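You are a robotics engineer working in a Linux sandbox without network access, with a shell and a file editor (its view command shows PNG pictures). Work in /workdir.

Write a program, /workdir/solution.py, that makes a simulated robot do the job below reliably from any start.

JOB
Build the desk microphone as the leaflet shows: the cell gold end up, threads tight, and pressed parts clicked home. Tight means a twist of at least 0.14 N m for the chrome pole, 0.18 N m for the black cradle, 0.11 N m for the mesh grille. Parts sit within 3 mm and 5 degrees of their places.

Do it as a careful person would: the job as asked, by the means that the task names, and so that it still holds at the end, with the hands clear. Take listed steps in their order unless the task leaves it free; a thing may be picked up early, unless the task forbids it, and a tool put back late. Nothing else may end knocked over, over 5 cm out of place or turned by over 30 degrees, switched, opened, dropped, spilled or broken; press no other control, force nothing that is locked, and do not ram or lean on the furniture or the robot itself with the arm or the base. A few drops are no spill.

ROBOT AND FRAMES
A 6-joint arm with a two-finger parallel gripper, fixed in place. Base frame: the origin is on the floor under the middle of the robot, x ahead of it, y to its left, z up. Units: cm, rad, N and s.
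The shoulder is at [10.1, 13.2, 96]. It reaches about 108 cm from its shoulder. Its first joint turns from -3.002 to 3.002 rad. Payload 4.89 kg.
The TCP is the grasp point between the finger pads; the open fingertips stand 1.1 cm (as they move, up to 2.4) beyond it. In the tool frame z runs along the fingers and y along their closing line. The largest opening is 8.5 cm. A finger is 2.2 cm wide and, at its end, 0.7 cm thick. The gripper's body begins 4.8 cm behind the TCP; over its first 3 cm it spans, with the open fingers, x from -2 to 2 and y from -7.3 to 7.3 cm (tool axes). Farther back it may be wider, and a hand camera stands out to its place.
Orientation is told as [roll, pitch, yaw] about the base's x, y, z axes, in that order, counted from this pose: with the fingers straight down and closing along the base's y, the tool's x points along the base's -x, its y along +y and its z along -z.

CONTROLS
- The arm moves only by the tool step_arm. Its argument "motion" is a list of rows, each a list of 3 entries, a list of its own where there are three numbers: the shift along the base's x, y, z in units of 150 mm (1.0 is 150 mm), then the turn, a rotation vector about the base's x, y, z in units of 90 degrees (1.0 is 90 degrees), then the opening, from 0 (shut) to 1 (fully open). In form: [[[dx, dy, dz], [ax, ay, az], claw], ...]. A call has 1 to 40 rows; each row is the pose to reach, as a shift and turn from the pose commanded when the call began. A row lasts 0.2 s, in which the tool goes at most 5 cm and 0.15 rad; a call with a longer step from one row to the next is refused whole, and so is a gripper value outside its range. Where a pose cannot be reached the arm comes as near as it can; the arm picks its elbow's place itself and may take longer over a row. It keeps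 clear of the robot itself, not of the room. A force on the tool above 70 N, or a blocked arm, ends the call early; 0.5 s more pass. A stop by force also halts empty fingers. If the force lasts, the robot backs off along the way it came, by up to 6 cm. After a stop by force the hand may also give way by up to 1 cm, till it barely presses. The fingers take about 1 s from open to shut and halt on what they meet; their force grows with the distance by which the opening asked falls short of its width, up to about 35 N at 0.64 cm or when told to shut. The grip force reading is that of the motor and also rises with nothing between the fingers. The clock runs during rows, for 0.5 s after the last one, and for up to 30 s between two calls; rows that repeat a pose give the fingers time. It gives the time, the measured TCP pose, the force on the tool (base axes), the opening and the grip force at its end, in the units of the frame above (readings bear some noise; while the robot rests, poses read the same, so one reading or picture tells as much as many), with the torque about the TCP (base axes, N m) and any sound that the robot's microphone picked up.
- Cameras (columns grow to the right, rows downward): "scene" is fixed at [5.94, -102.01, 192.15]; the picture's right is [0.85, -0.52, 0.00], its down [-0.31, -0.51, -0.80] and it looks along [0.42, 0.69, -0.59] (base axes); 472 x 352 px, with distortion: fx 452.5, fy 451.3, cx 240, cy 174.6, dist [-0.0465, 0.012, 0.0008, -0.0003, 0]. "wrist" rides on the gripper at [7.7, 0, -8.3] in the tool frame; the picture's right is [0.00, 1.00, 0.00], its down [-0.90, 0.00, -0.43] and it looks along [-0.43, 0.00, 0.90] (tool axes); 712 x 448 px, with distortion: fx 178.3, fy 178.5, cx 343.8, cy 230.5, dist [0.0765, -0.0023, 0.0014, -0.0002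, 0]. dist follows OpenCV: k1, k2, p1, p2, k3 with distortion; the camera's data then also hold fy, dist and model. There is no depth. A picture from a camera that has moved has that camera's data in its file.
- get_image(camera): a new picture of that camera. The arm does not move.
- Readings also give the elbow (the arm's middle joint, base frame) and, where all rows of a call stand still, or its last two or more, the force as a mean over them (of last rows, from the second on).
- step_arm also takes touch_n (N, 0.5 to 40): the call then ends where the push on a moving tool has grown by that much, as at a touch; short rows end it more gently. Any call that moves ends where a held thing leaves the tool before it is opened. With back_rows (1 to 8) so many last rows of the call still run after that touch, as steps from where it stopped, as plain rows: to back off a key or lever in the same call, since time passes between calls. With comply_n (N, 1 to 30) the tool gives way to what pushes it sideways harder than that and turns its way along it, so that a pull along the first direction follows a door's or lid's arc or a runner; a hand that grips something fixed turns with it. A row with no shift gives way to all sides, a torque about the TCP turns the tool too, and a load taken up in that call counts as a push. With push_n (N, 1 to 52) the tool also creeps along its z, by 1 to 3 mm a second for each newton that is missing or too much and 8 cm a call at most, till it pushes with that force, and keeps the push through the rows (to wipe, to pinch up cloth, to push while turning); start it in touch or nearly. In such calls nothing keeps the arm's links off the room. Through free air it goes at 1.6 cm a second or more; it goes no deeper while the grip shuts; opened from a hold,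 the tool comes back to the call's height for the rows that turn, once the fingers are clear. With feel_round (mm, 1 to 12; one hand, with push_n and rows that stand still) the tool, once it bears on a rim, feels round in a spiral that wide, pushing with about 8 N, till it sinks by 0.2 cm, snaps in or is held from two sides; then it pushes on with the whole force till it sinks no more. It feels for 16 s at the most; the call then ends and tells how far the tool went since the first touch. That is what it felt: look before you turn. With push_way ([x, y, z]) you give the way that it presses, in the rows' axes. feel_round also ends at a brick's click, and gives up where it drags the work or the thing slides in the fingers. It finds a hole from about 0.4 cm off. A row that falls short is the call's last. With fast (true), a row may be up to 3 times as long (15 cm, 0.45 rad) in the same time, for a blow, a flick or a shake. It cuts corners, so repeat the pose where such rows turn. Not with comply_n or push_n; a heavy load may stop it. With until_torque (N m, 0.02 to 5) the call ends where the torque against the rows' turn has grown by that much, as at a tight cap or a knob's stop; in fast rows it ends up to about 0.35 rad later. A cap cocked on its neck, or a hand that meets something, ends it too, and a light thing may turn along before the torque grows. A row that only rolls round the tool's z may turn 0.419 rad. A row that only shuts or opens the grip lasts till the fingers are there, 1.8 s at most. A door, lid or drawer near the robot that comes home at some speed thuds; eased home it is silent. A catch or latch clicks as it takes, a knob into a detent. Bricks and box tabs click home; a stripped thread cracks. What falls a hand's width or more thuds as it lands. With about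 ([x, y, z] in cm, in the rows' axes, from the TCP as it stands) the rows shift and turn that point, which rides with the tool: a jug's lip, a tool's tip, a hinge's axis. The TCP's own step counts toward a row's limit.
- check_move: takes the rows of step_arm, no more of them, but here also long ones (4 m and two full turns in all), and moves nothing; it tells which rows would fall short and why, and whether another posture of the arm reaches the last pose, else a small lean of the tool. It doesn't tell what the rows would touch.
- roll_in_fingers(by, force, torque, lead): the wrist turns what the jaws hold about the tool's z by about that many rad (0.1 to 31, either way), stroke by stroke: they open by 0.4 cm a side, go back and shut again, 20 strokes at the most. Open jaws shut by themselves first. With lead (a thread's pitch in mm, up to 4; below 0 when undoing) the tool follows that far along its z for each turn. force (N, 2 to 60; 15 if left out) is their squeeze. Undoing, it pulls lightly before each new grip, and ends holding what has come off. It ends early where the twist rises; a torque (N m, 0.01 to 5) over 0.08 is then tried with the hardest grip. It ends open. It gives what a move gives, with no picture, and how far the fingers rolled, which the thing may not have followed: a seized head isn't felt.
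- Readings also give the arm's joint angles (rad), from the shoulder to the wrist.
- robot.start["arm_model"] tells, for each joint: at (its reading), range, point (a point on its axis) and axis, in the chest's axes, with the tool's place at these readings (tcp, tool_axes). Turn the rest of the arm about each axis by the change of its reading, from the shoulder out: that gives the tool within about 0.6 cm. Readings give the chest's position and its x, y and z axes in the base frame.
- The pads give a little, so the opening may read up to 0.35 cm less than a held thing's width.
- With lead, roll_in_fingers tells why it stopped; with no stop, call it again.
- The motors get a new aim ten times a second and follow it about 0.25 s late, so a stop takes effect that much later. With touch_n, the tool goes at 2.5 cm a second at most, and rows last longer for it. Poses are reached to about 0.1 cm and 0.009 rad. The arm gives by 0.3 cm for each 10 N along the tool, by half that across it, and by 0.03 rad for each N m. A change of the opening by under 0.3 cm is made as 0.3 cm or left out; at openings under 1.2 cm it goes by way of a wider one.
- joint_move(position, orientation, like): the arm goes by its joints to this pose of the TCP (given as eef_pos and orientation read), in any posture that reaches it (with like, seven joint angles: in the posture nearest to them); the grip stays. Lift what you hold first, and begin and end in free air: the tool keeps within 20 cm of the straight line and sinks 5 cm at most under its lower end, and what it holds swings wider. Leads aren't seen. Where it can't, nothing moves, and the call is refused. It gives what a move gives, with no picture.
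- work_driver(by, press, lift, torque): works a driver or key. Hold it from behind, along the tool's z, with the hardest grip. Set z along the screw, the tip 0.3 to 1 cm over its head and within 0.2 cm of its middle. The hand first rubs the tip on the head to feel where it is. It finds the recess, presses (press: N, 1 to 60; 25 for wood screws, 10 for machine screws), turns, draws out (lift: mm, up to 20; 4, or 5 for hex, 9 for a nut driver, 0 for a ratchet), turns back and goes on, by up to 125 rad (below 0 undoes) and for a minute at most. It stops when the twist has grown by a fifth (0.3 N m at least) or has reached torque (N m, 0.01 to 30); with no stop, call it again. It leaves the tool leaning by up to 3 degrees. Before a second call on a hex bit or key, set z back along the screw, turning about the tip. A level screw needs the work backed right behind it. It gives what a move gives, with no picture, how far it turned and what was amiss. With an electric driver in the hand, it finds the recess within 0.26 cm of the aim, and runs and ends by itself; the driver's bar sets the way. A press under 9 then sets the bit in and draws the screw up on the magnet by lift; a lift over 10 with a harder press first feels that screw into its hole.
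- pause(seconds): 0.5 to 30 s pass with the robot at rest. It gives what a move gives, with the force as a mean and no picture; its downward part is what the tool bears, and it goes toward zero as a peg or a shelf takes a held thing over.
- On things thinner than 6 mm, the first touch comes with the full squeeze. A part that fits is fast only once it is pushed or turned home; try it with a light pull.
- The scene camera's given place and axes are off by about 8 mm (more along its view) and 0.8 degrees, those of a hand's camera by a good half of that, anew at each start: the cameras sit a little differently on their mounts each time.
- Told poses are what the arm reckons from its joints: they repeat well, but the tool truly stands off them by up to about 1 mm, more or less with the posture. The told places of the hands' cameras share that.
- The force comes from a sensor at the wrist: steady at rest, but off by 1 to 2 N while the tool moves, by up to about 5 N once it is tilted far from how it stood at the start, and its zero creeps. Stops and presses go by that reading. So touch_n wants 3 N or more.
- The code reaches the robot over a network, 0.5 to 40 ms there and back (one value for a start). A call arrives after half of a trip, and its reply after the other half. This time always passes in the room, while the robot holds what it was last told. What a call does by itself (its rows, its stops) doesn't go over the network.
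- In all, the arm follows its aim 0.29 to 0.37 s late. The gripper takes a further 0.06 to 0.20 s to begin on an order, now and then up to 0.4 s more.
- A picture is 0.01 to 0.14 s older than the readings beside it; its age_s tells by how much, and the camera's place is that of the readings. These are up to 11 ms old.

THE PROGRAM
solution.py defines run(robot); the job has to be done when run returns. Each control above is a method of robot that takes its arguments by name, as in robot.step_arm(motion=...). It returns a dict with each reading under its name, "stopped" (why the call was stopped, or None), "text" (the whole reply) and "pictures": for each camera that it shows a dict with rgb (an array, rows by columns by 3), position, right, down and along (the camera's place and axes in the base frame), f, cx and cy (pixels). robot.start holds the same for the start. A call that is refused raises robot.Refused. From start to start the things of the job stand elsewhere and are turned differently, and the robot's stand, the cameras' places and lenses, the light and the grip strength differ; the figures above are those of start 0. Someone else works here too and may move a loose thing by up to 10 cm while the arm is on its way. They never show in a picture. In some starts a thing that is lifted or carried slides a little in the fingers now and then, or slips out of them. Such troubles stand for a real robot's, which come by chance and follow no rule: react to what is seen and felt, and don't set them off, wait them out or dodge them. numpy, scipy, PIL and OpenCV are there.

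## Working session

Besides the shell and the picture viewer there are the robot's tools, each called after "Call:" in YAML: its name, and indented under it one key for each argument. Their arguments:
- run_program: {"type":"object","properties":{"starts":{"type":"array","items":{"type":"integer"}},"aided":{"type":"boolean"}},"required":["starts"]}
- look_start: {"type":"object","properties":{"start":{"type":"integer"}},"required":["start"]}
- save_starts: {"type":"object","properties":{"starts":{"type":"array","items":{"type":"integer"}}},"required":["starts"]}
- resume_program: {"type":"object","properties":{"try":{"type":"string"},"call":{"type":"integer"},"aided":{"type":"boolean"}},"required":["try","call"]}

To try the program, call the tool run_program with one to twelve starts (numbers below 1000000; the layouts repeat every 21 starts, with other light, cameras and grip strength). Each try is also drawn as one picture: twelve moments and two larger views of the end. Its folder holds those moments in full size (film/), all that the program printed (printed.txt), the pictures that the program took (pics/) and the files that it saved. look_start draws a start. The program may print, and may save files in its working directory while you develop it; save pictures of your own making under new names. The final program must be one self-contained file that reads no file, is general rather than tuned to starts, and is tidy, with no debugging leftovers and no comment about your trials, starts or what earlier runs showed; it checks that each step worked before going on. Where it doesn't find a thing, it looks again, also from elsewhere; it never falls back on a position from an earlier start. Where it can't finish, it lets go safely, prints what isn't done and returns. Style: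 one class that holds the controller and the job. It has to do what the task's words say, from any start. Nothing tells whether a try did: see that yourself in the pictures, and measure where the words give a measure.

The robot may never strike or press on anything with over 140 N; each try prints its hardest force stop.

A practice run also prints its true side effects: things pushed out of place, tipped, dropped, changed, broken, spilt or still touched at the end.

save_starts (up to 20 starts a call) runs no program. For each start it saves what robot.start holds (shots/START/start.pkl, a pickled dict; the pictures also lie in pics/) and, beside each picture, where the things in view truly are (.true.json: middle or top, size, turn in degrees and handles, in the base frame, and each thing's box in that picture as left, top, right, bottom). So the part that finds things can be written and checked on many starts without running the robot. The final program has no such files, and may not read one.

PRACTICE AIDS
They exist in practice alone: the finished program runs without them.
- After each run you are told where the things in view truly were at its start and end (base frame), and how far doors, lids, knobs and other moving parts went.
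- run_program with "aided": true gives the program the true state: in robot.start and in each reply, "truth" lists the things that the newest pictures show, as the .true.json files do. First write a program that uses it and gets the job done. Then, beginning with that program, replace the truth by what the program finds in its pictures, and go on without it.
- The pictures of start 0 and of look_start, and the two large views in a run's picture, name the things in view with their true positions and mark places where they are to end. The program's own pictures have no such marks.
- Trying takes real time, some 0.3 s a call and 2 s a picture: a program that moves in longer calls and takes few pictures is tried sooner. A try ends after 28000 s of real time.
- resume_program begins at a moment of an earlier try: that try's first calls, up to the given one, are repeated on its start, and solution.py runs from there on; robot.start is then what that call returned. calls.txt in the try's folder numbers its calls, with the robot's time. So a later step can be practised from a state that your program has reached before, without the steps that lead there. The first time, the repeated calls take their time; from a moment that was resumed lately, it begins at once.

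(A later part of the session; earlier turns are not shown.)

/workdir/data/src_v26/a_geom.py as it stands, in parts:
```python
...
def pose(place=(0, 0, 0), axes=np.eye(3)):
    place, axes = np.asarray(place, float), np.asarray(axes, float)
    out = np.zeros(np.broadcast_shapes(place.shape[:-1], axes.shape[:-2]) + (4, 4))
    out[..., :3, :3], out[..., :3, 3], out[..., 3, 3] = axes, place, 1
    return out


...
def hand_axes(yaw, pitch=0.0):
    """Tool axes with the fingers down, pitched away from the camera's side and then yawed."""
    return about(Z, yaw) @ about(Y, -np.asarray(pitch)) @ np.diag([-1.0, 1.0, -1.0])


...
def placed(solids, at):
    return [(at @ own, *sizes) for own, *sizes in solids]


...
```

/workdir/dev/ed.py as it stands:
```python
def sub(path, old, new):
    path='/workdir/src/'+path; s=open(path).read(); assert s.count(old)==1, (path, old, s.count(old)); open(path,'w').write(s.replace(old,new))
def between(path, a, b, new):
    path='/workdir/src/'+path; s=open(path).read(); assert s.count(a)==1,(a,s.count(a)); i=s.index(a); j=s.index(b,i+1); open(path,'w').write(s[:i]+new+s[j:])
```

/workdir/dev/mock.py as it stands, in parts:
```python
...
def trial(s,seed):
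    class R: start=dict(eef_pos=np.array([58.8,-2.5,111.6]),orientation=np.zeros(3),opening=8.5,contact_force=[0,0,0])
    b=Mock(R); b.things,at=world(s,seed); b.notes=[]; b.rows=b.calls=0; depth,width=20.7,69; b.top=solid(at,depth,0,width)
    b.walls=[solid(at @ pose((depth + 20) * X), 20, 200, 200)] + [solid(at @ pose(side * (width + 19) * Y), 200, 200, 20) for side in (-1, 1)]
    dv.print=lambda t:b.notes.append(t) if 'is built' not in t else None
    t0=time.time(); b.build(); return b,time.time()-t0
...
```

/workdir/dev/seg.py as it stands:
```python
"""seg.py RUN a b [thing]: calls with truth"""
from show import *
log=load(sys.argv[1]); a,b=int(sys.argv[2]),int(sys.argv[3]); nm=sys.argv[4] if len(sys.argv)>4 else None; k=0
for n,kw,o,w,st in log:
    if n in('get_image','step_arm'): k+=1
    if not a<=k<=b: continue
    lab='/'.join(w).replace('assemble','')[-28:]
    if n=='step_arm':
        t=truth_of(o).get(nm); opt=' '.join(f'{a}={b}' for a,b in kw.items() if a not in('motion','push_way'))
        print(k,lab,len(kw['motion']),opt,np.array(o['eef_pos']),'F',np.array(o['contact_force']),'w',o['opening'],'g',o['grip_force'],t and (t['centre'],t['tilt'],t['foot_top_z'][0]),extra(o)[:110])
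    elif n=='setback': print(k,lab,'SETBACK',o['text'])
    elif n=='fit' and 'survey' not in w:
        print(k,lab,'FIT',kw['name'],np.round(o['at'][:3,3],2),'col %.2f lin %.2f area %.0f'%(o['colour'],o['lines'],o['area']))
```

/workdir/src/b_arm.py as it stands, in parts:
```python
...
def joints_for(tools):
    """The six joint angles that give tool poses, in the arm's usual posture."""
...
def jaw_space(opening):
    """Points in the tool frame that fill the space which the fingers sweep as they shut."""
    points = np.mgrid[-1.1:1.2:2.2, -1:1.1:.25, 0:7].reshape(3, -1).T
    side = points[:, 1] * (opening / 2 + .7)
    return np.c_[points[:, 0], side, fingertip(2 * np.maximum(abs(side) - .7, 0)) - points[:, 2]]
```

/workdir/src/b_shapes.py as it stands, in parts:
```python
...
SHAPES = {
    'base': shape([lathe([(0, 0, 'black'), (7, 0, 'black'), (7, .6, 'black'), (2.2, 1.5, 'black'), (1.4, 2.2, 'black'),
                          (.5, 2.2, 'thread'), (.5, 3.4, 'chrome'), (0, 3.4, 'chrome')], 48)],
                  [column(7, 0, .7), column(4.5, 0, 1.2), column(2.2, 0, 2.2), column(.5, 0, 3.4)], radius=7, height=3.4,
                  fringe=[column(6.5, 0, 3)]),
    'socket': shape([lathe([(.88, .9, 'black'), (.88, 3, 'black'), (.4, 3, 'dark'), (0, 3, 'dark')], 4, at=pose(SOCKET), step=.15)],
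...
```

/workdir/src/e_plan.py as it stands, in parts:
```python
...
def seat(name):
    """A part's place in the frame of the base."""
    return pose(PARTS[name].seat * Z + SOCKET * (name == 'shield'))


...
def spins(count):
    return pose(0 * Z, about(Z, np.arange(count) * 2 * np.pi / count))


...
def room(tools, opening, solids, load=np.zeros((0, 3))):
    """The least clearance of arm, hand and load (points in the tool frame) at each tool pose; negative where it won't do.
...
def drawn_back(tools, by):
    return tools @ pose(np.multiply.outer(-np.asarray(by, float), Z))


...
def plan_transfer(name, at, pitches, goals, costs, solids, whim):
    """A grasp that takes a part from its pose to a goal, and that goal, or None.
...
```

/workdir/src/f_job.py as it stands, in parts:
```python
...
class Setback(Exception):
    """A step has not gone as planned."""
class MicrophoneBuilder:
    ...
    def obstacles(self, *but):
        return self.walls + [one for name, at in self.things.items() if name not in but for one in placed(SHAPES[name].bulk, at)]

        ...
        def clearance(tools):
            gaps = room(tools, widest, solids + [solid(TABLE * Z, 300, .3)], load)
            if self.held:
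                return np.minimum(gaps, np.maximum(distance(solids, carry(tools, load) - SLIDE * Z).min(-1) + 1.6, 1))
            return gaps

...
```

```bash
cd /workdir/dev; OMP_NUM_THREADS=1 python seg.py 026_start40 173 180 ring | cut -c1-260;  OMP_NUM_THREADS=1 python seg.py 026_start50 152 159 ring | cut -c1-260
```

```text
173 (ring)/offer/settle/glide 4  [89.75 10.98 93.27] F [0.4 0.4 0.6] w 3.08 g 5.6 ([89.8, 11.0, 91.2], 0, 90.8) 
174 (ring)/offer/settle/glide 4  [89.85 11.01 93.14] F [-0.4  0.6  0.4] w 3.08 g 5.4 ([89.9, 11.0, 91.1], 0, 90.7) 
175 (ring)/offer/feel_towards 25 touch_n=4 [89.83 11.   92.48] F [-0.3  1.3 -0.1] w 3.08 g 5.6 ([89.9, 11.0, 90.4], 8, 89.7) row 10: touch
176 (ring)/offer 4 push_n=8 feel_round=4 [89.45 11.   89.34] F [ 0.6 -0.1  1.6] w 3.04 g 3.5 ([89.7, 10.9, 88.7], 0, 88.2) the tool went since the first touch: [-0.33, 0.04, -1.31] | row 4: it sank and bears again, or is held from tw
177 (ring)/offer 9 push_n=1 [89.44 11.   89.34] F [0.1 0.2 0.6] w 3.04 g 4.2 ([89.7, 10.9, 88.7], 0, 88.2) 
178 (ring)/let_go/grip 1  [89.44 11.   89.34] F [0.3 0.2 0.7] w 4.93 g 0.0 ([89.7, 10.9, 88.7], 0, 88.2) 
179 (ring)/let_go/glide 5  [89.47 11.04 91.58] F [ 0.3  0.2 -0.8] w 4.93 g 0.0 ([89.7, 10.9, 88.7], 0, 88.2) 
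180 ng)/examine/look_down/travel 15  [89.75 10.99 94.06] F [-0.1  0.3 -1. ] w 8.5 g 0.1 ([89.7, 10.9, 88.7], 0, 88.2) 
152 (ring)/offer/settle/glide 4  [79.65  3.13 93.26] F [-0.5  0.1  0.5] w 3.04 g 3.6 ([79.7, 3.1, 91.2], 0, 90.7) 
153 (ring)/offer/settle/glide 4  [79.67  3.12 93.15] F [-0.5  0.2  0.6] w 3.04 g 3.7 ([79.7, 3.1, 91.1], 0, 90.6) 
154 (ring)/offer/feel_towards 25 touch_n=4 [79.61  3.09 92.43] F [-0.1  0.3  0.9] w 3.08 g 5.1 ([79.6, 3.1, 90.4], 4, 89.8) row 9: touch
155 (ring)/offer 4 push_n=8 feel_round=4 [79.62  3.1  90.01] F [0.2 0.1 1.8] w 3.08 g 4.5 ([79.5, 3.1, 88.7], 0, 88.2) the tool went since the first touch: [0.02, -0.04, -0.63] | row 4: it sank and bears again, or is held from tw
156 (ring)/offer 9 push_n=1 [79.62  3.1  90.02] F [ 0.1 -0.5  0.7] w 3.08 g 5.0 ([79.5, 3.1, 88.7], 0, 88.2) 
157 (ring)/let_go/grip 1  [79.62  3.1  90.02] F [0.  0.  0.9] w 4.95 g 0.3 ([79.6, 3.1, 88.7], 0, 88.2) 
158 (ring)/let_go/glide 5  [79.64  3.07 92.23] F [-0.4  0.6  0.9] w 4.95 g 0.0 ([79.6, 3.1, 88.7], 0, 88.2) 
159 ng)/examine/look_down/travel 14  [79.57  3.14 94.06] F [-0.5  0.6  0.2] w 8.51 g 0.0 ([79.6, 3.1, 88.7], 0, 88.2) 
```

```bash
cd /workdir/dev; cat > t37.py <<'E'
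from mock import *
import mock,traceback
_route=dv.route
def r2(start,goal,clearance,cruise,rng):
    t=time.time(); r=_route(start,goal,clearance,cruise,rng); t=time.time()-t
    if r is None or t>3:
        st='/'.join(f.name for f in traceback.extract_stack()[3:-2])
        sys.stdout.write('   %s %s %.1fs\n     start %s %s %s\n     goal %s %s %s ends %s\n'%(st,'FAIL' if r is None else 'slow',t,start[:3,3],start[:3,2],joints_for(start),goal[:3,3],goal[:3,2],joints_for(goal),clearance(np.array([start,goal]))))
    return r
dv.route=r2
for s,seed in eval(sys.argv[1]):
    b,t=trial(s,seed); sys.stdout.write('%d/%d %s base %s socket %s\n'%(s,seed,list(dict.fromkeys(b.notes)),b.things['base'][:3,3],b.things['base'][:3,0]))
E
export OMP_NUM_THREADS=1; (python t37.py "[(8,0),(10,0),(18,0),(5,0)]" > /tmp/m0.txt 2>&1 & python t37.py "[(20,0),(1,0),(19,0)]" > /tmp/m1.txt 2>&1; wait); cat /tmp/m0.txt /tmp/m1.txt | cut -c1-200 | head -90
```

```text
   assemble/assemble/offer/fetch_shield/take/approach FAIL 0.0s
     start [ 78.9 -28.1 107.5] [ 0.  0. -1.] [-0.54  0.72  0.76  1.48  1.57  1.63]
     goal [ 76.48 -25.89  89.67] [ 0.37 -0.34 -0.87] [-0.49  0.6   1.67  2.78  1.7   0.22] ends [ 1.66 -0.21]
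8/0 ['shield: there is no clear way'] base [79.6  3.2 80. ] socket [-0.1  -0.99  0.  ]
   assemble/assemble/offer/fetch_shield/take/approach FAIL 0.0s
     start [ 83.  -17.3 107.5] [ 0.  0. -1.] [-0.39  0.75  0.71  1.46  1.57 -1.5 ]
     goal [ 85.46 -15.    89.84] [-0.37 -0.34 -0.87] [-0.23  1.15  0.4   1.24  2.    2.23] ends [ 1.67 -0.6 ]
   assemble/assemble/offer/fetch_shield/take/approach FAIL 0.0s
     start [ 83.  -17.3 107.5] [ 0.  0. -1.] [-0.39  0.75  0.71  1.46  1.57 -1.5 ]
     goal [ 85.14 -14.7   89.83] [-0.32 -0.39 -0.87] [-0.22  1.07  0.58  1.39  2.03  2.1 ] ends [ 1.67 -1.02]
   assemble/assemble/offer/fetch_shield/take/approach FAIL 0.0s
     start [ 83.  -17.3 107.5] [ 0.  0. -1.] [-0.39  0.75  0.71  1.46  1.57 -1.5 ]
     goal [ 81.23 -20.12  89.32] [ 0.32  0.51 -0.8 ] [-0.63  0.75  1.3   2.    0.93 -1.66] ends [ 1.67 -0.17]
   assemble/assemble/offer/fetch_shield/take/approach FAIL 0.0s
     start [ 83.  -17.3 107.5] [ 0.  0. -1.] [-0.39  0.75  0.71  1.46  1.57 -1.5 ]
     goal [ 85.14 -14.7   89.83] [-0.32 -0.39 -0.87] [-0.22  1.07  0.58  1.39  2.03  2.1 ] ends [ 1.67 -1.02]
   assemble/assemble/offer/fetch_shield/take/approach FAIL 0.0s
     start [ 83.  -17.3 107.5] [ 0.  0. -1.] [-0.39  0.75  0.71  1.46  1.57 -1.5 ]
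     goal [ 81.28 -20.05  89.62] [ 0.26  0.42 -0.87] [-0.59  0.74  1.27  1.99  1.05 -1.61] ends [ 1.67 -1.5 ]
10/0 ['lay grille', 'shield: there is no clear way'] base [81.7 15.3 80. ] socket [0.39 0.92 0.  ]
   assemble/assemble/offer/fetch_shield/take/approach FAIL 0.0s
     start [ 87.8 -13.7 107.5] [ 0.  0. -1.] [-0.33  0.93  0.38  1.31  1.57 -1.48]
     goal [ 85.8  -11.09  89.7 ] [ 0.3  -0.4  -0.87] [-0.21  0.74  1.38  2.54  1.9   0.64] ends [ 1.67 -1.11]
   assemble/assemble/offer/fetch_shield/take/approach FAIL 0.0s
     start [ 87.8 -13.7 107.5] [ 0.  0. -1.] [-0.33  0.93  0.38  1.31  1.57 -1.48]
     goal [ 85.83 -16.27  89.61] [ 0.3   0.4  -0.87] [-0.52  0.79  1.21  2.08  1.05 -1.41] ends [ 1.67 -1.17]
   assemble/assemble/offer/fetch_shield/take/approach FAIL 0.0s
     start [ 87.8 -13.7 107.5] [ 0.  0. -1.] [-0.33  0.93  0.38  1.31  1.57 -1.48]
     goal [ 85.83 -16.27  89.61] [ 0.3   0.4  -0.87] [-0.52  0.79  1.21  2.08  1.05 -1.41] ends [ 1.67 -1.17]
   assemble/assemble/offer/fetch_shield/take/approach FAIL 0.0s
     start [ 87.8 -13.7 107.5] [ 0.  0. -1.] [-0.33  0.93  0.38  1.31  1.57 -1.48]
     goal [ 86.15 -10.84  89.72] [ 0.25 -0.43 -0.87] [-0.19  0.77  1.32  2.45  1.96  0.79] ends [ 1.67 -1.42]
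18/0 ['lay pole', 'lay barrel', 'shield: there is no clear way'] base [89.  12.6 80. ] socket [-0.9  -0.44  0.  ]
5/0 ['lay grille', 'shield: there is no room for a close look', 'Not done: shield.'] base [83.  17.3 80. ] socket [0.98 0.19 0.  ]
   assemble/assemble/offer/fetch_shield/take/approach FAIL 0.0s
     start [ 78.7  -5.9 107.5] [ 0.  0. -1.] [-0.27  0.56  1.02  1.58  1.57  1.64]
     goal [80.76 -8.49 89.74] [-0.31  0.39 -0.87] [-0.37  0.98  0.71  1.22  1.32 -2.68] ends [ 1.67 -1.09]
20/0 ['lay grille', 'shield: there is no clear way'] base [80.2 16.9 80. ] socket [ 0.05 -1.    0.  ]
   assemble/assemble/offer/fetch_shield/take/approach FAIL 0.0s
     start [ 82.8 -18.7 107.5] [ 0.  0. -1.] [-0.41  0.75  0.7   1.45  1.57 -1.5 ]
     goal [ 81.18 -21.51  89.62] [ 0.25  0.43 -0.87] [-0.61  0.76  1.23  1.94  1.05 -1.67] ends [ 1.66 -1.5 ]
1/0 ['lay pole', 'lay barrel', 'shield: there is no clear way'] base [82.6 10.  80. ] socket [-0.99  0.1   0.  ]
   assemble/assemble/offer/fetch_shield/take/approach FAIL 0.0s
     start [ 88.6 -19.1 107.5] [ 0.04 -0.01 -1.  ] [-0.39  0.98  0.29  1.31  1.56  1.66]
     goal [ 85.72 -17.54  89.67] [ 0.44 -0.24 -0.87] [-0.36  0.72  1.46  2.7   1.64  0.12] ends [ 1.65 -0.21]
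   assemble/assemble/offer/fetch_shield/take/approach FAIL 0.0s
     start [ 88.6 -19.1 107.5] [ 0.04 -0.01 -1.  ] [-0.39  0.98  0.29  1.31  1.56  1.66]
     goal [ 85.94 -17.17  89.69] [ 0.4  -0.29 -0.87] [-0.33  0.73  1.43  2.67  1.72  0.26] ends [ 1.65 -0.68]
19/0 ['lay barrel', 'lay grille', 'shield: there is no clear way'] base [89.6 11.  80. ] socket [ 0.19 -0.98  0.  ]
```

```bash
cd /workdir/dev; python - <<'E'
from ed import *
J='f_job.py'
between(J,"        tools = drawn_back(pose(point) @ spins(24)","        sides = tools",'''        for further, pitch in product((0, 3, 7, 12), (.6, .4)):
            tools = drawn_back(pose(point) @ spins(24) @ pose(0 * Z, hand_axes(0, pitch)), away + further)
            tools = tools[room(tools, 6, self.obstacles(), jaw_space(6)) > 1.2]
            if len(tools) > 2:
                break
        else:
            raise Setback('there is no room for a close look')
''')
between(J,"        solids = self.obstacles('shield', 'base')","        if not plan:\n            raise Setback('the shield",'''        goal, stem = base @ seat('shield'), SHAPES['shield'].solids[2:]
        solids = self.obstacles('shield', 'base') + placed(SHAPES['base'].solids + SHAPES['socket'].solids, base) + placed(stem, at) + placed(stem, goal)
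        plan = plan_transfer('shield', at, (30, 37, 45, 55, 65), (goal @ spins(2))[None], np.zeros(1), solids, self.whim)
''')
E
export OMP_NUM_THREADS=1; (python t37.py "[(s,0) for s in range(0,21,2)]" > /tmp/m0.txt 2>&1 & python t37.py "[(s,0) for s in range(1,21,2)]" > /tmp/m1.txt 2>&1; wait); cat /tmp/m0.txt /tmp/m1.txt | cut -c1-200 | head -70
```

```text
0/0 ['lay barrel'] base [78.6 12.9 80. ] socket [-0.22 -0.97  0.  ]
2/0 ['lay barrel'] base [79.8  6.3 80. ] socket [ 0.05 -1.    0.  ]
4/0 [] base [84.7 16.6 80. ] socket [ 0.05 -1.    0.  ]
6/0 [] base [79.7 20.7 80. ] socket [-0.09 -1.    0.  ]
8/0 [] base [79.6  3.2 80. ] socket [-0.1  -0.99  0.  ]
10/0 ['lay grille'] base [81.7 15.3 80. ] socket [0.39 0.92 0.  ]
12/0 ['lay barrel', 'lay grille'] base [78.8  9.8 80. ] socket [ 0.22 -0.97  0.  ]
14/0 ['lay grille'] base [83.   7.5 80. ] socket [-0.07 -1.    0.  ]
16/0 ['lay pole'] base [89.   5.5 80. ] socket [-0.17 -0.98  0.  ]
18/0 ['lay pole', 'lay barrel'] base [89.  12.6 80. ] socket [-0.9  -0.44  0.  ]
20/0 ['lay grille'] base [80.2 16.9 80. ] socket [ 0.05 -1.    0.  ]
1/0 ['lay pole', 'lay barrel'] base [82.6 10.  80. ] socket [-0.99  0.1   0.  ]
3/0 ['lay barrel'] base [78.6 15.8 80. ] socket [-0.12 -0.99  0.  ]
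5/0 ['lay grille', 'shield: the shield cannot be got at', 'Not done: shield.'] base [83.  17.3 80. ] socket [0.98 0.19 0.  ]
7/0 ['lay pole', 'lay barrel'] base [88.  11.9 80. ] socket [ 0.14 -0.99  0.  ]
9/0 ['lay pole', 'lay barrel'] base [84.4 10.  80. ] socket [-0.16 -0.99  0.  ]
11/0 ['lay pole', 'lay grille', 'shield: the shield cannot be got at', 'Not done: shield.'] base [78.2 10.6 80. ] socket [0.97 0.24 0.  ]
13/0 ['lay pole', 'lay barrel'] base [80.4 16.4 80. ] socket [-0.02 -1.    0.  ]
15/0 ['lay pole', 'lay grille'] base [80.9  6.4 80. ] socket [ 0. -1.  0.]
17/0 ['lay grille'] base [47.6 63.9 80. ] socket [ 0.59 -0.81  0.  ]
19/0 ['lay barrel', 'lay grille'] base [89.6 11.  80. ] socket [ 0.19 -0.98  0.  ]
```

```bash
cd /workdir; ls; ls src dev; wc -l src/*; cat mk.sh
```

```text
data
dev
mk.sh
pics
runs
shots
solution.py
src
start0
tab.py
dev:
calib.py
calib2.py
cam.py
chk_fing.py
dv.py
ed.py
ex1.py
ex2.py
ex3.py
ex4.py
exlib.py
kin.py
lay.py
learn.py
mock.py
mont.py
p1.py
p2.py
plan1.py
plan2.py
rb.py
rec.py
seg.py
show.py
side.py
slides.py
sv1.py
t1.py
t10.py
t11.py
t12.py
t13.py
t2.py
t20.py
t21.py
t22.py
t23.py
t24.py
t25.py
t26.py
t3.py
t30.py
t31.py
t32.py
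t33.py
t34.py
t35.py
t36.py
t37.py
t4.py
t5.py
t6.py
t7.py
t8.py
t9.py
top.py
vis.py
wrap.py

src:
a_geom.py
b_arm.py
b_shapes.py
c_cam.py
d_fit.py
e_plan.py
f_job.py
  146 src/a_geom.py
   83 src/b_arm.py
   85 src/b_shapes.py
  104 src/c_cam.py
  213 src/d_fit.py
  218 src/e_plan.py
  599 src/f_job.py
 1448 total
#!/bin/bash
# mk.sh [dev [experiment.py]] : builds solution.py
cd /workdir; cat src/[a-z]_*.py > solution.py
if [ "$1" = dev ]; then [ -n "$2" ] && cat "$2" >> solution.py; cat dev/wrap.py >> solution.py; fi
python -c "import ast;ast.parse(open('/workdir/solution.py').read())" && wc -l solution.py
```

```bash
cd /workdir; cat src/a_geom.py src/b_arm.py src/b_shapes.py src/c_cam.py
```

```text
"""Builds the desk microphone. Lengths are in cm, angles in rad, forces in N, twists in N m.

A pose is a 4 x 4 matrix in the base frame. A part's own frame has its origin in the middle of the
part's foot and z along its axis, pointing up in the finished microphone.
"""
from itertools import islice, product
from types import SimpleNamespace

import cv2
import numpy as np
from scipy.optimize import least_squares
from scipy.spatial.transform import Rotation

X, Y, Z = np.eye(3)
TABLE = 80.0
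DEGREE = np.pi / 180


# ---------------------------------------------------------------- poses

def turn(vector):
    """Rotation matrices of rotation vectors."""
    vector = np.asarray(vector, float)
    return Rotation.from_rotvec(vector.reshape(-1, 3)).as_matrix().reshape(vector.shape + (3,))


def about(axis, angle):
    return turn(np.multiply.outer(angle, axis))


def pose(place=(0, 0, 0), axes=np.eye(3)):
    place, axes = np.asarray(place, float), np.asarray(axes, float)
    out = np.zeros(np.broadcast_shapes(place.shape[:-1], axes.shape[:-2]) + (4, 4))
    out[..., :3, :3], out[..., :3, 3], out[..., 3, 3] = axes, place, 1
    return out


def shifted(poses, by):
    return pose(poses[..., :3, 3] + by, poses[..., :3, :3])


def carry(poses, points):
    """Points of a body's frame, for each of its poses."""
    return points @ np.swapaxes(poses[..., :3, :3], -1, -2) + poses[..., None, :3, 3]


def length(vectors):
    return np.sqrt(np.einsum('...i,...i->...', vectors, vectors))


def unit(vectors):
    return vectors / np.maximum(length(vectors), 1e-9)[..., None]


def heading(vector):
    return np.arctan2(vector[..., 1], vector[..., 0])


def wrapped(angle, period=2 * np.pi):
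    return (angle + period / 2) % period - period / 2


def hand_axes(yaw, pitch=0.0):
    """Tool axes with the fingers down, pitched away from the camera's side and then yawed."""
    return about(Z, yaw) @ about(Y, -np.asarray(pitch)) @ np.diag([-1.0, 1.0, -1.0])


# ---------------------------------------------------------------- shapes

def lathe(profile, sides=24, stretch=(1, 1), at=np.eye(4), step=0.4):
    """Samples of the faces and creases of a turned shape, or with four sides of a box.

    The profile lists (radius, height, finish of the band up to the next entry) from the middle of
    the foot round to the middle of the top.
    """
    angle = (np.arange(sides + 1) + 0.5) * 2 * np.pi / sides
    rim = np.stack([np.cos(angle) * stretch[0], np.sin(angle) * stretch[1], 0 * angle], 1)
    rim *= np.sqrt(2) if sides == 4 else 1
    rings = carry(at, np.array([rim * max(r, 1e-3) + Z * z for r, z, _ in profile]))
    normals = unit(np.cross(rings[1:, 1:] - rings[:-1, :-1], rings[1:, :-1] - rings[:-1, 1:]))
    faces, creases = [], []

    def spread(size):
        count = int(np.ceil(size / step))
        return (np.arange(count)[:, None] + 0.5) / count

    def crease(a, b, normal, other, sharp):
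        along = spread(length(b - a))
        creases.extend([*point, *unit(b - a), *normal, *other, length(b - a) / len(along), sharp]
                       for point in a + along * (b - a))

    for i, j in product(range(len(profile) - 1), range(sides)):
        a, b, c, d = rings[i, j], rings[i, j + 1], rings[i + 1, j], rings[i + 1, j + 1]
        normal, finish = normals[i, j], profile[i][2]
        rows = spread(length(c + d - a - b) / 2)
        for left, right in zip(a + rows * (c - a), b + rows * (d - b)):
            along = spread(length(right - left))
            area = length(np.cross(right - left, c - a)) / len(rows) / len(along)
            if finish != 'any':
                faces.extend([*point, *normal, area, FINISHES.index(finish)] for point in left + along * (right - left))
        crease(a, c, normal, normals[i, j - 1], normal @ normals[i, j - 1] < .5)
        if i:
            crease(a, b, normal, normals[i - 1, j], finish != profile[i - 1][2] and (finish != 'any' or length(normal - normals[i - 1, j]) > .1))
    return np.array(faces), np.array(creases)


def solid(middle, radius, half_height, half_width=None):
    """A cylinder along z, or with a half width a box, as a coarse stand-in for clearances."""
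    return (middle if np.ndim(middle) == 2 else pose(middle)), radius, half_width, half_height


def distance(solids, points):
    """Signed distance of points from the nearest of the solids."""
    nearest = np.full(points.shape[:-1], 99.0)
    for at, radius, half_width, half_height in solids:
        local = np.abs((points - at[:3, 3]) @ at[:3, :3])
        if half_width is None:
            gaps = np.hypot(local[..., 0], local[..., 1]) - radius, local[..., 2] - half_height
        else:
            gaps = local[..., 0] - radius, local[..., 1] - half_width, local[..., 2] - half_height
        outside = np.sqrt(sum(np.maximum(gap, 0) ** 2 for gap in gaps))
        nearest = np.minimum(nearest, outside + np.minimum(np.maximum.reduce(gaps), 0))
    return nearest


def edge_points(one):
    """Points round the foot and the top of a solid."""
    at, radius, half_width, half_height = one
    rim = about(Z, np.arange(32) * np.pi / 16) @ X
    rim = rim * radius if half_width is None else rim / abs(rim).max(1, keepdims=True) * [radius, half_width, 0]
    return carry(at, np.concatenate([rim + height * Z for height in np.linspace(-half_height, half_height, 5)]))


def placed(solids, at):
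    return [(at @ own, *sizes) for own, *sizes in solids]


def column(radius, low, high, x=0.0):
    return solid((x, 0, (low + high) / 2), radius, (high - low) / 2)


def shape(pieces, solids, radius, height, fringe=()):
    """A thing's model. Its fringe, such as leaves, hides little but has to be kept clear of."""
    faces, creases = (np.concatenate(part) for part in zip(*pieces))
    return SimpleNamespace(faces=faces, creases=creases, solids=solids, bulk=solids + list(fringe), radius=radius,
                           height=height, heart=np.average(faces[:, 2], weights=faces[:, 6]))


# ---------------------------------------------------------------- the arm

SHOULDER = np.array([6.0, 0.0, 96.0])
UPPER_ARM, FOREARM, OFFSET, WRIST, HAND = 42.5, 39.2, 13.4, 10.0, 24.2
# Within these joint angles the hand keeps clear of the forearm.
JOINTS_LOW = np.array([-2.9, -1.55, 0.12, 0.45, 0.25, -2.92])
JOINTS_HIGH = np.array([2.9, 1.85, 2.75, 4.1, 2.5, 2.92])
ARM_RADII = np.r_[5.8, 5.2, [4.6] * 5, 6.4, 5.8, [4.6] * 3, 5.6, [4.6] * 3, 5.6, [4.6] * 4]
PAD_HALF_WIDTH, PAD_LENGTH = 1.1, 3.75


def arm_plane(first_joint):
    out = np.stack([np.cos(first_joint), np.sin(first_joint), 0 * first_joint], -1)
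    return out, np.cross(Z, out)


def joints_for(tools):
    """The six joint angles that give tool poses, in the arm's usual posture."""
    fingers = tools[..., :3, 2]
    wrist = tools[..., :3, 3] - HAND * fingers - SHOULDER
    first = heading(wrist) - np.arcsin(np.minimum(OFFSET / np.maximum(length(wrist[..., :2]), 1e-6), 1))
    out, left = arm_plane(first)
    link = unit(np.cross(fingers, left))
    end = wrist - WRIST * link
    ahead, above = np.sum(end * out, -1), end[..., 2]
    elbow = np.arccos(np.clip((ahead ** 2 + above ** 2 - UPPER_ARM ** 2 - FOREARM ** 2) / (2 * UPPER_ARM * FOREARM), -1, 1))
    lift = np.arctan2(ahead, above) - np.arctan2(FOREARM * np.sin(elbow), UPPER_ARM + FOREARM * np.cos(elbow))
    bend = lift + elbow - np.arctan2(np.sum(link * out, -1), link[..., 2]) + np.pi / 2
    swing = np.arccos(np.clip(np.sum(fingers * left, -1), -1, 1))
    roll = np.arctan2(np.sum(tools[..., :3, 1] * link, -1), -np.sum(tools[..., :3, 0] * link, -1))
    return np.stack([first, lift, elbow, bend, swing, roll], -1)


def leeway(joints):
    """How far the joints are from the nearest end of their ranges."""
    return np.minimum(joints - JOINTS_LOW, JOINTS_HIGH - joints).min(-1)


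def first_in_reach(tools):
    """The first of the tool poses that the arm reaches with ease, or else the last."""
    return next((tool for tool in tools if leeway(joints_for(tool)) > .04), tools[-1])


def arm_at(joints):
    """The tool poses at joint angles, and the middles of balls that cover the forearm and wrist."""
    out, left = arm_plane(joints[..., 0])
    lift, elbow, bend, swing, roll = (joints[..., k, None] for k in range(1, 6))
    upper, fore, link = (np.sin(a) * out + np.cos(a) * Z for a in (lift, lift + elbow, lift + elbow - bend + np.pi / 2))
    fingers = np.cos(swing) * left + np.sin(swing) * np.cross(left, link)
    across = np.cross(fingers, link)
    end = SHOULDER + UPPER_ARM * upper + FOREARM * fore
    wrist = end + OFFSET * left + WRIST * link
    axes = np.stack([-np.sin(roll) * across - np.cos(roll) * link, np.sin(roll) * link - np.cos(roll) * across, fingers], -1)
    balls = ([end + .7 * left - k * fore for k in (3, 6, 9, 12, 16, 20, 24)] + [end + k * left for k in (-1.8, 1, 4, 7, 10)]
             + [wrist - k * link for k in (12, 9, 6, 3)] + [wrist + k * fingers for k in (-2, 1, 4, 7, 10)])
    return pose(wrist + HAND * fingers, axes), np.stack(balls, -2)


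def fingertip(opening):
    """How far the fingertips stand beyond the TCP."""
    return np.sqrt(5.75 ** 2 - (opening / 2 - .55) ** 2) - 3.3


def hand_balls(opening):
    """Balls (x, y, z, radius) in the tool frame that cover the gripper and what is mounted on it."""
    tip, pad = fingertip(opening), opening / 2
    finger = [(x, pad + .35, tip - z, .38) for x in (-.75, 0, .75) for z in (.35, 1.1, 1.9, 2.7, 3.4)]
    knuckle, crank = np.array([0, pad + 2.57, tip - 5.1]), np.array([0, 5.7 + opening / 14, -6.35 - .28 * opening])
    finger += [(x, pad + y, tip - z, r) for x in (-.55, .55) for y, z, r in ((.8, 3.4, .75), (1.6, 4.3, .9))]
    finger += [(*(knuckle + k * (crank - knuckle) + x * X), .85) for k in (0, .33, .66, 1) for x in (-.45, .45)]
    finger += [(x, 1.32 + k * (pad - .55), -7.75 + k * (tip + 3.3), .8) for k in (.25, .5, .75, 1) for x in (-1.25, 1.25)]
    finger += [(0, 4.3, -9, 1.6), (0, 1.6, -8, 2.3), (-4.2, 1.5, -10.3, 2.4)]
    return np.array(finger + [(x, -y, z, r) for x, y, z, r in finger]
                    + [(0, 0, -10, 3.9), (0, 0, -12, 3.9), (5.5, 0, -10.7, 1.4), (8.4, 0, -9.5, 3.0)])


def jaw_space(opening):
    """Points in the tool frame that fill the space which the fingers sweep as they shut."""
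    points = np.mgrid[-1.1:1.2:2.2, -1:1.1:.25, 0:7].reshape(3, -1).T
    side = points[:, 1] * (opening / 2 + .7)
    return np.c_[points[:, 0], side, fingertip(2 * np.maximum(abs(side) - .7, 0)) - points[:, 2]]


# ---------------------------------------------------------------- the things

# Mean and spread of each finish's brightness, warmth and greenness, in logs relative to the wooden top.
LOOKS = {
    'wood': (-0.02, -0.02, 0.00, 0.14, 0.05, 0.015),
    'black': (-0.83, -0.38, -0.03, 0.21, 0.11, 0.020),
    'chrome': (0.19, -0.36, -0.03, 0.15, 0.06, 0.014),
    'mesh': (-0.08, -0.39, -0.02, 0.14, 0.08, 0.014),
    'satin': (0.07, -0.26, 0.00, 0.12, 0.05, 0.015),
    'white': (0.32, -0.45, -0.02, 0.27, 0.09, 0.016),
    'red': (-0.47, 0.57, -0.25, 0.14, 0.13, 0.059),
    'green': (-0.66, -0.10, 0.32, 0.28, 0.18, 0.132),
    'gold': (-0.22, 0.56, 0.23, 0.15, 0.18, 0.067),
    'blue': (-0.22, -0.76, -0.11, 0.14, 0.20, 0.026),
    'dark': (-1.81, -0.16, -0.01, 0.41, 0.12, 0.037),
    'grey': (-0.56, -0.40, -0.04, 0.20, 0.11, 0.016),
    'oak': (-0.27, 0.17, 0.03, 0.18, 0.08, 0.020),
    'paper': (0.45, -0.45, -0.02, 0.24, 0.04, 0.013),
    'leaf': (-0.98, -0.20, 0.40, 0.43, 0.12, 0.207),
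    'maroon': (-0.37, 0.29, -0.32, 0.16, 0.15, 0.075),
    'mirror': (-0.17, -0.14, 0.00, 0.19, 0.11, 0.020),
    'thread': (-0.10, -0.33, -0.02, 0.20, 0.10, 0.015),
    'any': (-0.30, -0.30, 0.00, 0.70, 0.60, 0.300),
}
FINISHES = list(LOOKS)
METALS = [FINISHES.index(name) for name in ('chrome', 'satin')]


def turned(profile, solids):
    return shape([lathe(profile)], solids, max(band[0] for band in profile), profile[-1][1])


def bare_top(x, y, half_depth, half_width):
    faces, creases = lathe([(1, 0, 'wood'), (0, 0, 'wood')], 4, (half_depth, half_width), pose((x, y, 0)), 1.5)
    return faces, creases[:0]


SOCKET = np.array([5.45, 0.0, 0.0])
DISC = pose((0, 0, 18.7), about(Y, np.pi / 2))
SHEET = pose((-9.65, 0, 0), about(Y, 0.468))
SHAPES = {
    'base': shape([lathe([(0, 0, 'black'), (7, 0, 'black'), (7, .6, 'black'), (2.2, 1.5, 'black'), (1.4, 2.2, 'black'),
                          (.5, 2.2, 'thread'), (.5, 3.4, 'chrome'), (0, 3.4, 'chrome')], 48)],
                  [column(7, 0, .7), column(4.5, 0, 1.2), column(2.2, 0, 2.2), column(.5, 0, 3.4)], radius=7, height=3.4,
                  fringe=[column(6.5, 0, 3)]),
    'socket': shape([lathe([(.88, .9, 'black'), (.88, 3, 'black'), (.4, 3, 'dark'), (0, 3, 'dark')], 4, at=pose(SOCKET), step=.15)],
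                    [solid(SOCKET + 1.5 * Z, .88, 1.5, .88)], radius=7, height=3),
    'pole': turned([(0, 0, 'dark'), (.5, 0, 'chrome'), (1.1, 0, 'chrome'), (1.1, 6, 'chrome'), (.5, 6, 'thread'), (.5, 7.9, 'chrome'),
                    (0, 7.9, 'chrome')], [column(1.1, 0, 6), column(.5, 6, 7.9)]),
    'ring': turned([(0, 0, 'any'), (.55, 0, 'red'), (1.6, 0, 'red'), (1.6, .9, 'red'), (.55, .9, 'any'), (0, .9, 'any')],
                   [column(1.6, 0, .9)]),
    'cradle': turned([(0, 0, 'black'), (1.2, 0, 'black'), (1.2, 1.4, 'black'), (2.4, 1.4, 'black'), (2.4, 2.05, 'grey'),
                      (2.4, 2.25, 'black'), (2.4, 3.3, 'grey'), (2.4, 3.5, 'black'), (2.4, 4.05, 'black'),
                      (2.28, 4.2, 'black'), (2.03, 4.2, 'dark'), (0, 4.2, 'dark')],
                     [column(1.2, 0, 1.4), column(2.4, 1.4, 4.2)]),
    'barrel': turned([(0, 0, 'satin'), (1.65, 0, 'satin'), (1.9, .25, 'satin'), (1.9, 5.7, 'blue'), (1.9, 6.3, 'satin'),
                      (1.9, 6.9, 'satin'), (1.6, 6.9, 'satin'), (1.6, 7.7, 'satin'), (1.05, 7.7, 'satin'),
                      (1.05, 8.6, 'satin'), (.75, 8.6, 'dark'), (0, 8.6, 'dark')],
                     [column(1.9, 0, 6.9), column(1.6, 6.9, 7.7), column(1.05, 7.7, 8.6)]),
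    'cell': turned([(0, 0, 'any'), (.7, 0, 'green'), (.7, 3.4, 'gold'), (.7, 4.85, 'gold'), (0, 5, 'gold')],
                   [column(.7, 0, 5)]),
    'capsule': turned([(0, 0, 'any'), (1.4, 0, 'white'), (1.4, 1.9, 'gold'), (1.4, 2.8, 'gold'), (1.25, 2.95, 'gold'),
                       (0, 3, 'gold')], [column(1.4, 0, 3)]),
    'grille': turned([(0, 0, 'dark'), (1.65, 0, 'satin'), (2.1, 0, 'satin'), (2.1, 1, 'mesh'), (2.15, 2, 'mesh'), (2.15, 4.2, 'mesh'),
                      (1.9, 4.75, 'mesh'), (1.2, 5.15, 'mesh'), (0, 5.3, 'mesh')], [column(2.15, 0, 4.6), column(1.5, 4.6, 5.3)]),
    'shield': shape([lathe([(0, 0, 'chrome'), (.35, 0, 'chrome'), (.35, 1.4, 'chrome')], 4, step=.2),
                     lathe([(.35, 1.4, 'black'), (.8, 1.4, 'black'), (.8, 4.4, 'black'), (.28, 4.9, 'black'), (.28, 14.7, 'black')]),
                     lathe([(0, -.38, 'black'), (4, -.38, 'black'), (4, .38, 'black'), (0, .38, 'black')], 48, at=DISC)],
                    [column(.5, 0, 1.4), column(.8, 1.4, 4.5), column(.3, 4.5, 14.7), solid(DISC, 4, .4)],
                    radius=.8, height=22.7),
    'block': shape([lathe([(1, 0, 'oak'), (1, 2.2, 'oak'), (0, 2.2, 'oak')], 4, (7.5, 2.2))],
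                   [solid(1.1 * Z, 7.5, 1.1, 2.2)], radius=7.8, height=2.2),
    'leaflet': shape([lathe([(1, 0, 'paper'), (1, 7, 'any'), (1, 29.7, 'any'), (0, 29.7, 'any')], 4, (.05, 21), SHEET, 1.5),
                      bare_top(-12.65, 0, 3, 21), bare_top(-6, 25, 7, 4), bare_top(-6, -25, 7, 4)],
                     [solid(SHEET @ pose((.5, 0, 14.85)), .5, 14.85, 21)], radius=21, height=26.5,
                     fringe=[solid(SHEET @ pose((10, 0, 9.85)), 10, 20, 21)]),
    'books': shape([lathe([(1, 2.2, 'maroon'), (0, 2.2, 'maroon')], 4, (10, 13), step=1.5)], [solid(1.1 * Z, 10, 1.1, 13)],
                   radius=13, height=2.2, fringe=[solid(1.2 * Z, 12.8, 1.2, 15.8)]),
    'pen pot': shape([lathe([(0, 0, 'any'), (4, 0, 'black'), (4, .3, 'black'), (0, .3, 'black')], step=.7)], [column(4, 0, .3)],
                     radius=4, height=.3, fringe=[column(4.2, 0, 10), column(4.8, 10, 17.7)]),
    'fern': shape([lathe([(4.3, 0, 'white'), (5.6, 4, 'white'), (5.8, 8, 'leaf'), (0, 16, 'leaf')], step=1)],
                  [column(4.3, 0, 8)], radius=6, height=16, fringe=[column(6.5, 0, 9), column(13, 8, 24)]),
}


# ---------------------------------------------------------------- pictures

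def project(view, points):
    """Pixels of points in the base frame."""
    local = ((points - view.at[:3, 3]) @ view.at[:3, :3]).astype(np.float32)
    depth = np.maximum(local[..., 2], 1e-3)
    x, y = np.clip(local[..., 0] / depth, -3, 3), np.clip(local[..., 1] / depth, -3, 3)
    k1, k2, p1, p2, k3 = view.dist
    r2 = x * x + y * y
    gain = 1 + r2 * (k1 + r2 * (k2 + r2 * k3)) + 2 * (p1 * y + p2 * x)
    fx, fy, cx, cy = view.lens
    return np.stack([fx * (x * gain + p2 * r2) + cx, fy * (y * gain + p1 * r2) + cy], -1)


def sight_lines(view, pixels):
    """Directions of pixels in the camera's frame."""
    fx, fy, cx, cy = view.lens
    flat = cv2.undistortPointsIter(np.reshape(pixels, (-1, 1, 2)).astype(float), np.array([[fx, 0, cx], [0, fy, cy], [0, 0, 1]]),
                                   np.array(view.dist), None, None, (3, 40, 1e-8))[:, 0]
    return np.c_[flat, np.ones(len(flat))]


def sample(image, pixels):
    """Bilinear values of an image, zero outside it."""
    flat = pixels.reshape(-1, 2).astype(np.float32)
    rows = np.r_[flat, np.zeros((1024 - len(flat) % 1024, 2), np.float32)].reshape(-1, 1024, 2)
    values = cv2.remap(image, rows, None, cv2.INTER_LINEAR).reshape((-1,) + image.shape[2:])
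    return values[:len(flat)].reshape(pixels.shape[:-1] + image.shape[2:])


def hidden(view, points, solids):
    """Which points lie behind one of the solids."""
    way = view.at[:3, 3] - points
    reach, way = length(way), unit(way)
    gone, behind = np.full(len(points), 0.3), np.zeros(len(points), bool)
    for _ in range(16):
        gap = distance(solids, points + way * np.minimum(gone, reach)[:, None])
        behind |= gap < -0.08
        gone += np.maximum(gap, 0.35)
    return behind


def outline(view, body, at):
    """Which crease samples of a body show as lines in the picture."""
    eye = (view.at[:3, 3] - at[:3, 3]) @ at[:3, :3]
    way = eye - body.creases[:, :3]
    one, other = (np.einsum('ij,ij->i', way, body.creases[:, k:k + 3]) > 0 for k in (6, 9))
    return (one != other) | (one & other & (body.creases[:, 13] > 0))


def on_table(view, pixels):
    way = sight_lines(view, pixels) @ view.at[:3, :3].T
    return view.at[:3, 3] + way * ((TABLE - view.at[2, 3]) / np.minimum(way[:, 2], -1e-3))[:, None]


def cover(view, clouds):
    """Takes the outline of each cloud of points out of a picture's open pixels."""
    for points in clouds:
        points = points[(points - view.at[:3, 3]) @ view.at[:3, 2] > 1]
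        if len(points):
            cv2.fillConvexPoly(view.open, cv2.convexHull(np.round(project(view, points)).astype(np.int32)), 0)


def mask_hand(view, margin):
    """Marks the pixels that the gripper leaves open."""
    view.open = np.ones(view.rgb.shape[:2], np.float32)
    corners = unit(np.array([way for way in product((-1, 0, 1), repeat=3) if any(way)], float))
    balls = hand_balls(view.opening)[:-2]
    cover(view, carry(view.tool, balls[:, None, :3] + corners * (balls[:, 3, None, None] + margin)))


def without(view, solids):
    """A picture with the solids blanked out."""
    rest = SimpleNamespace(**{**vars(view), 'open': view.open.copy()})
    cover(rest, map(edge_points, solids))
    return rest


def develop(view, is_top):
    """Expresses a picture's colours relative to the wooden top, which cancels exposure and colour cast."""
    rgb = cv2.GaussianBlur(view.rgb.astype(np.float32), (0, 0), 0.7)
    pixels = np.mgrid[4:rgb.shape[1]:8, 4:rgb.shape[0]:8].reshape(2, -1).T
    seen = sample(rgb, pixels)
    wooden = uncovered(view, pixels) & (seen[:, 0] > 1.15 * seen[:, 2]) & (seen[:, 0] < 1.55 * seen[:, 1]) & (seen[:, 0] > 45)
    top = wooden & is_top(on_table(view, pixels))
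    rgb /= np.median(seen[next((choice for choice in (top, wooden) if choice.sum() > 30), slice(None))], 0) + 1e-3
    grey = rgb.mean(2, keepdims=True)
    view.tones = grey / np.float32(np.sqrt(3)) + 2 * (rgb - grey)
    colours = np.log(rgb + .08) - np.float32(np.log(1.08))
    colours = colours @ np.float32([[1 / 3, 1, -.5], [1 / 3, 0, 1], [1 / 3, -1, -.5]])
    usual = sum((.7 if name == 'wood' else .3 / len(LOOKS)) * np.exp(log_chance(colours, k)) for k, name in enumerate(LOOKS))
    view.colours = np.dstack([colours, np.log(usual)])


def log_chance(colours, finish):
    look = np.float32(list(LOOKS.values()))[finish]
    off = (colours - look[..., :3]) / look[..., 3:]
    return -4 * np.log1p(np.einsum('...i,...i->...', off, off) / 5) - np.log(look[..., 3:].prod(-1))


def uncovered(view, pixels):
    return sample(view.open, pixels) > 0.99
```

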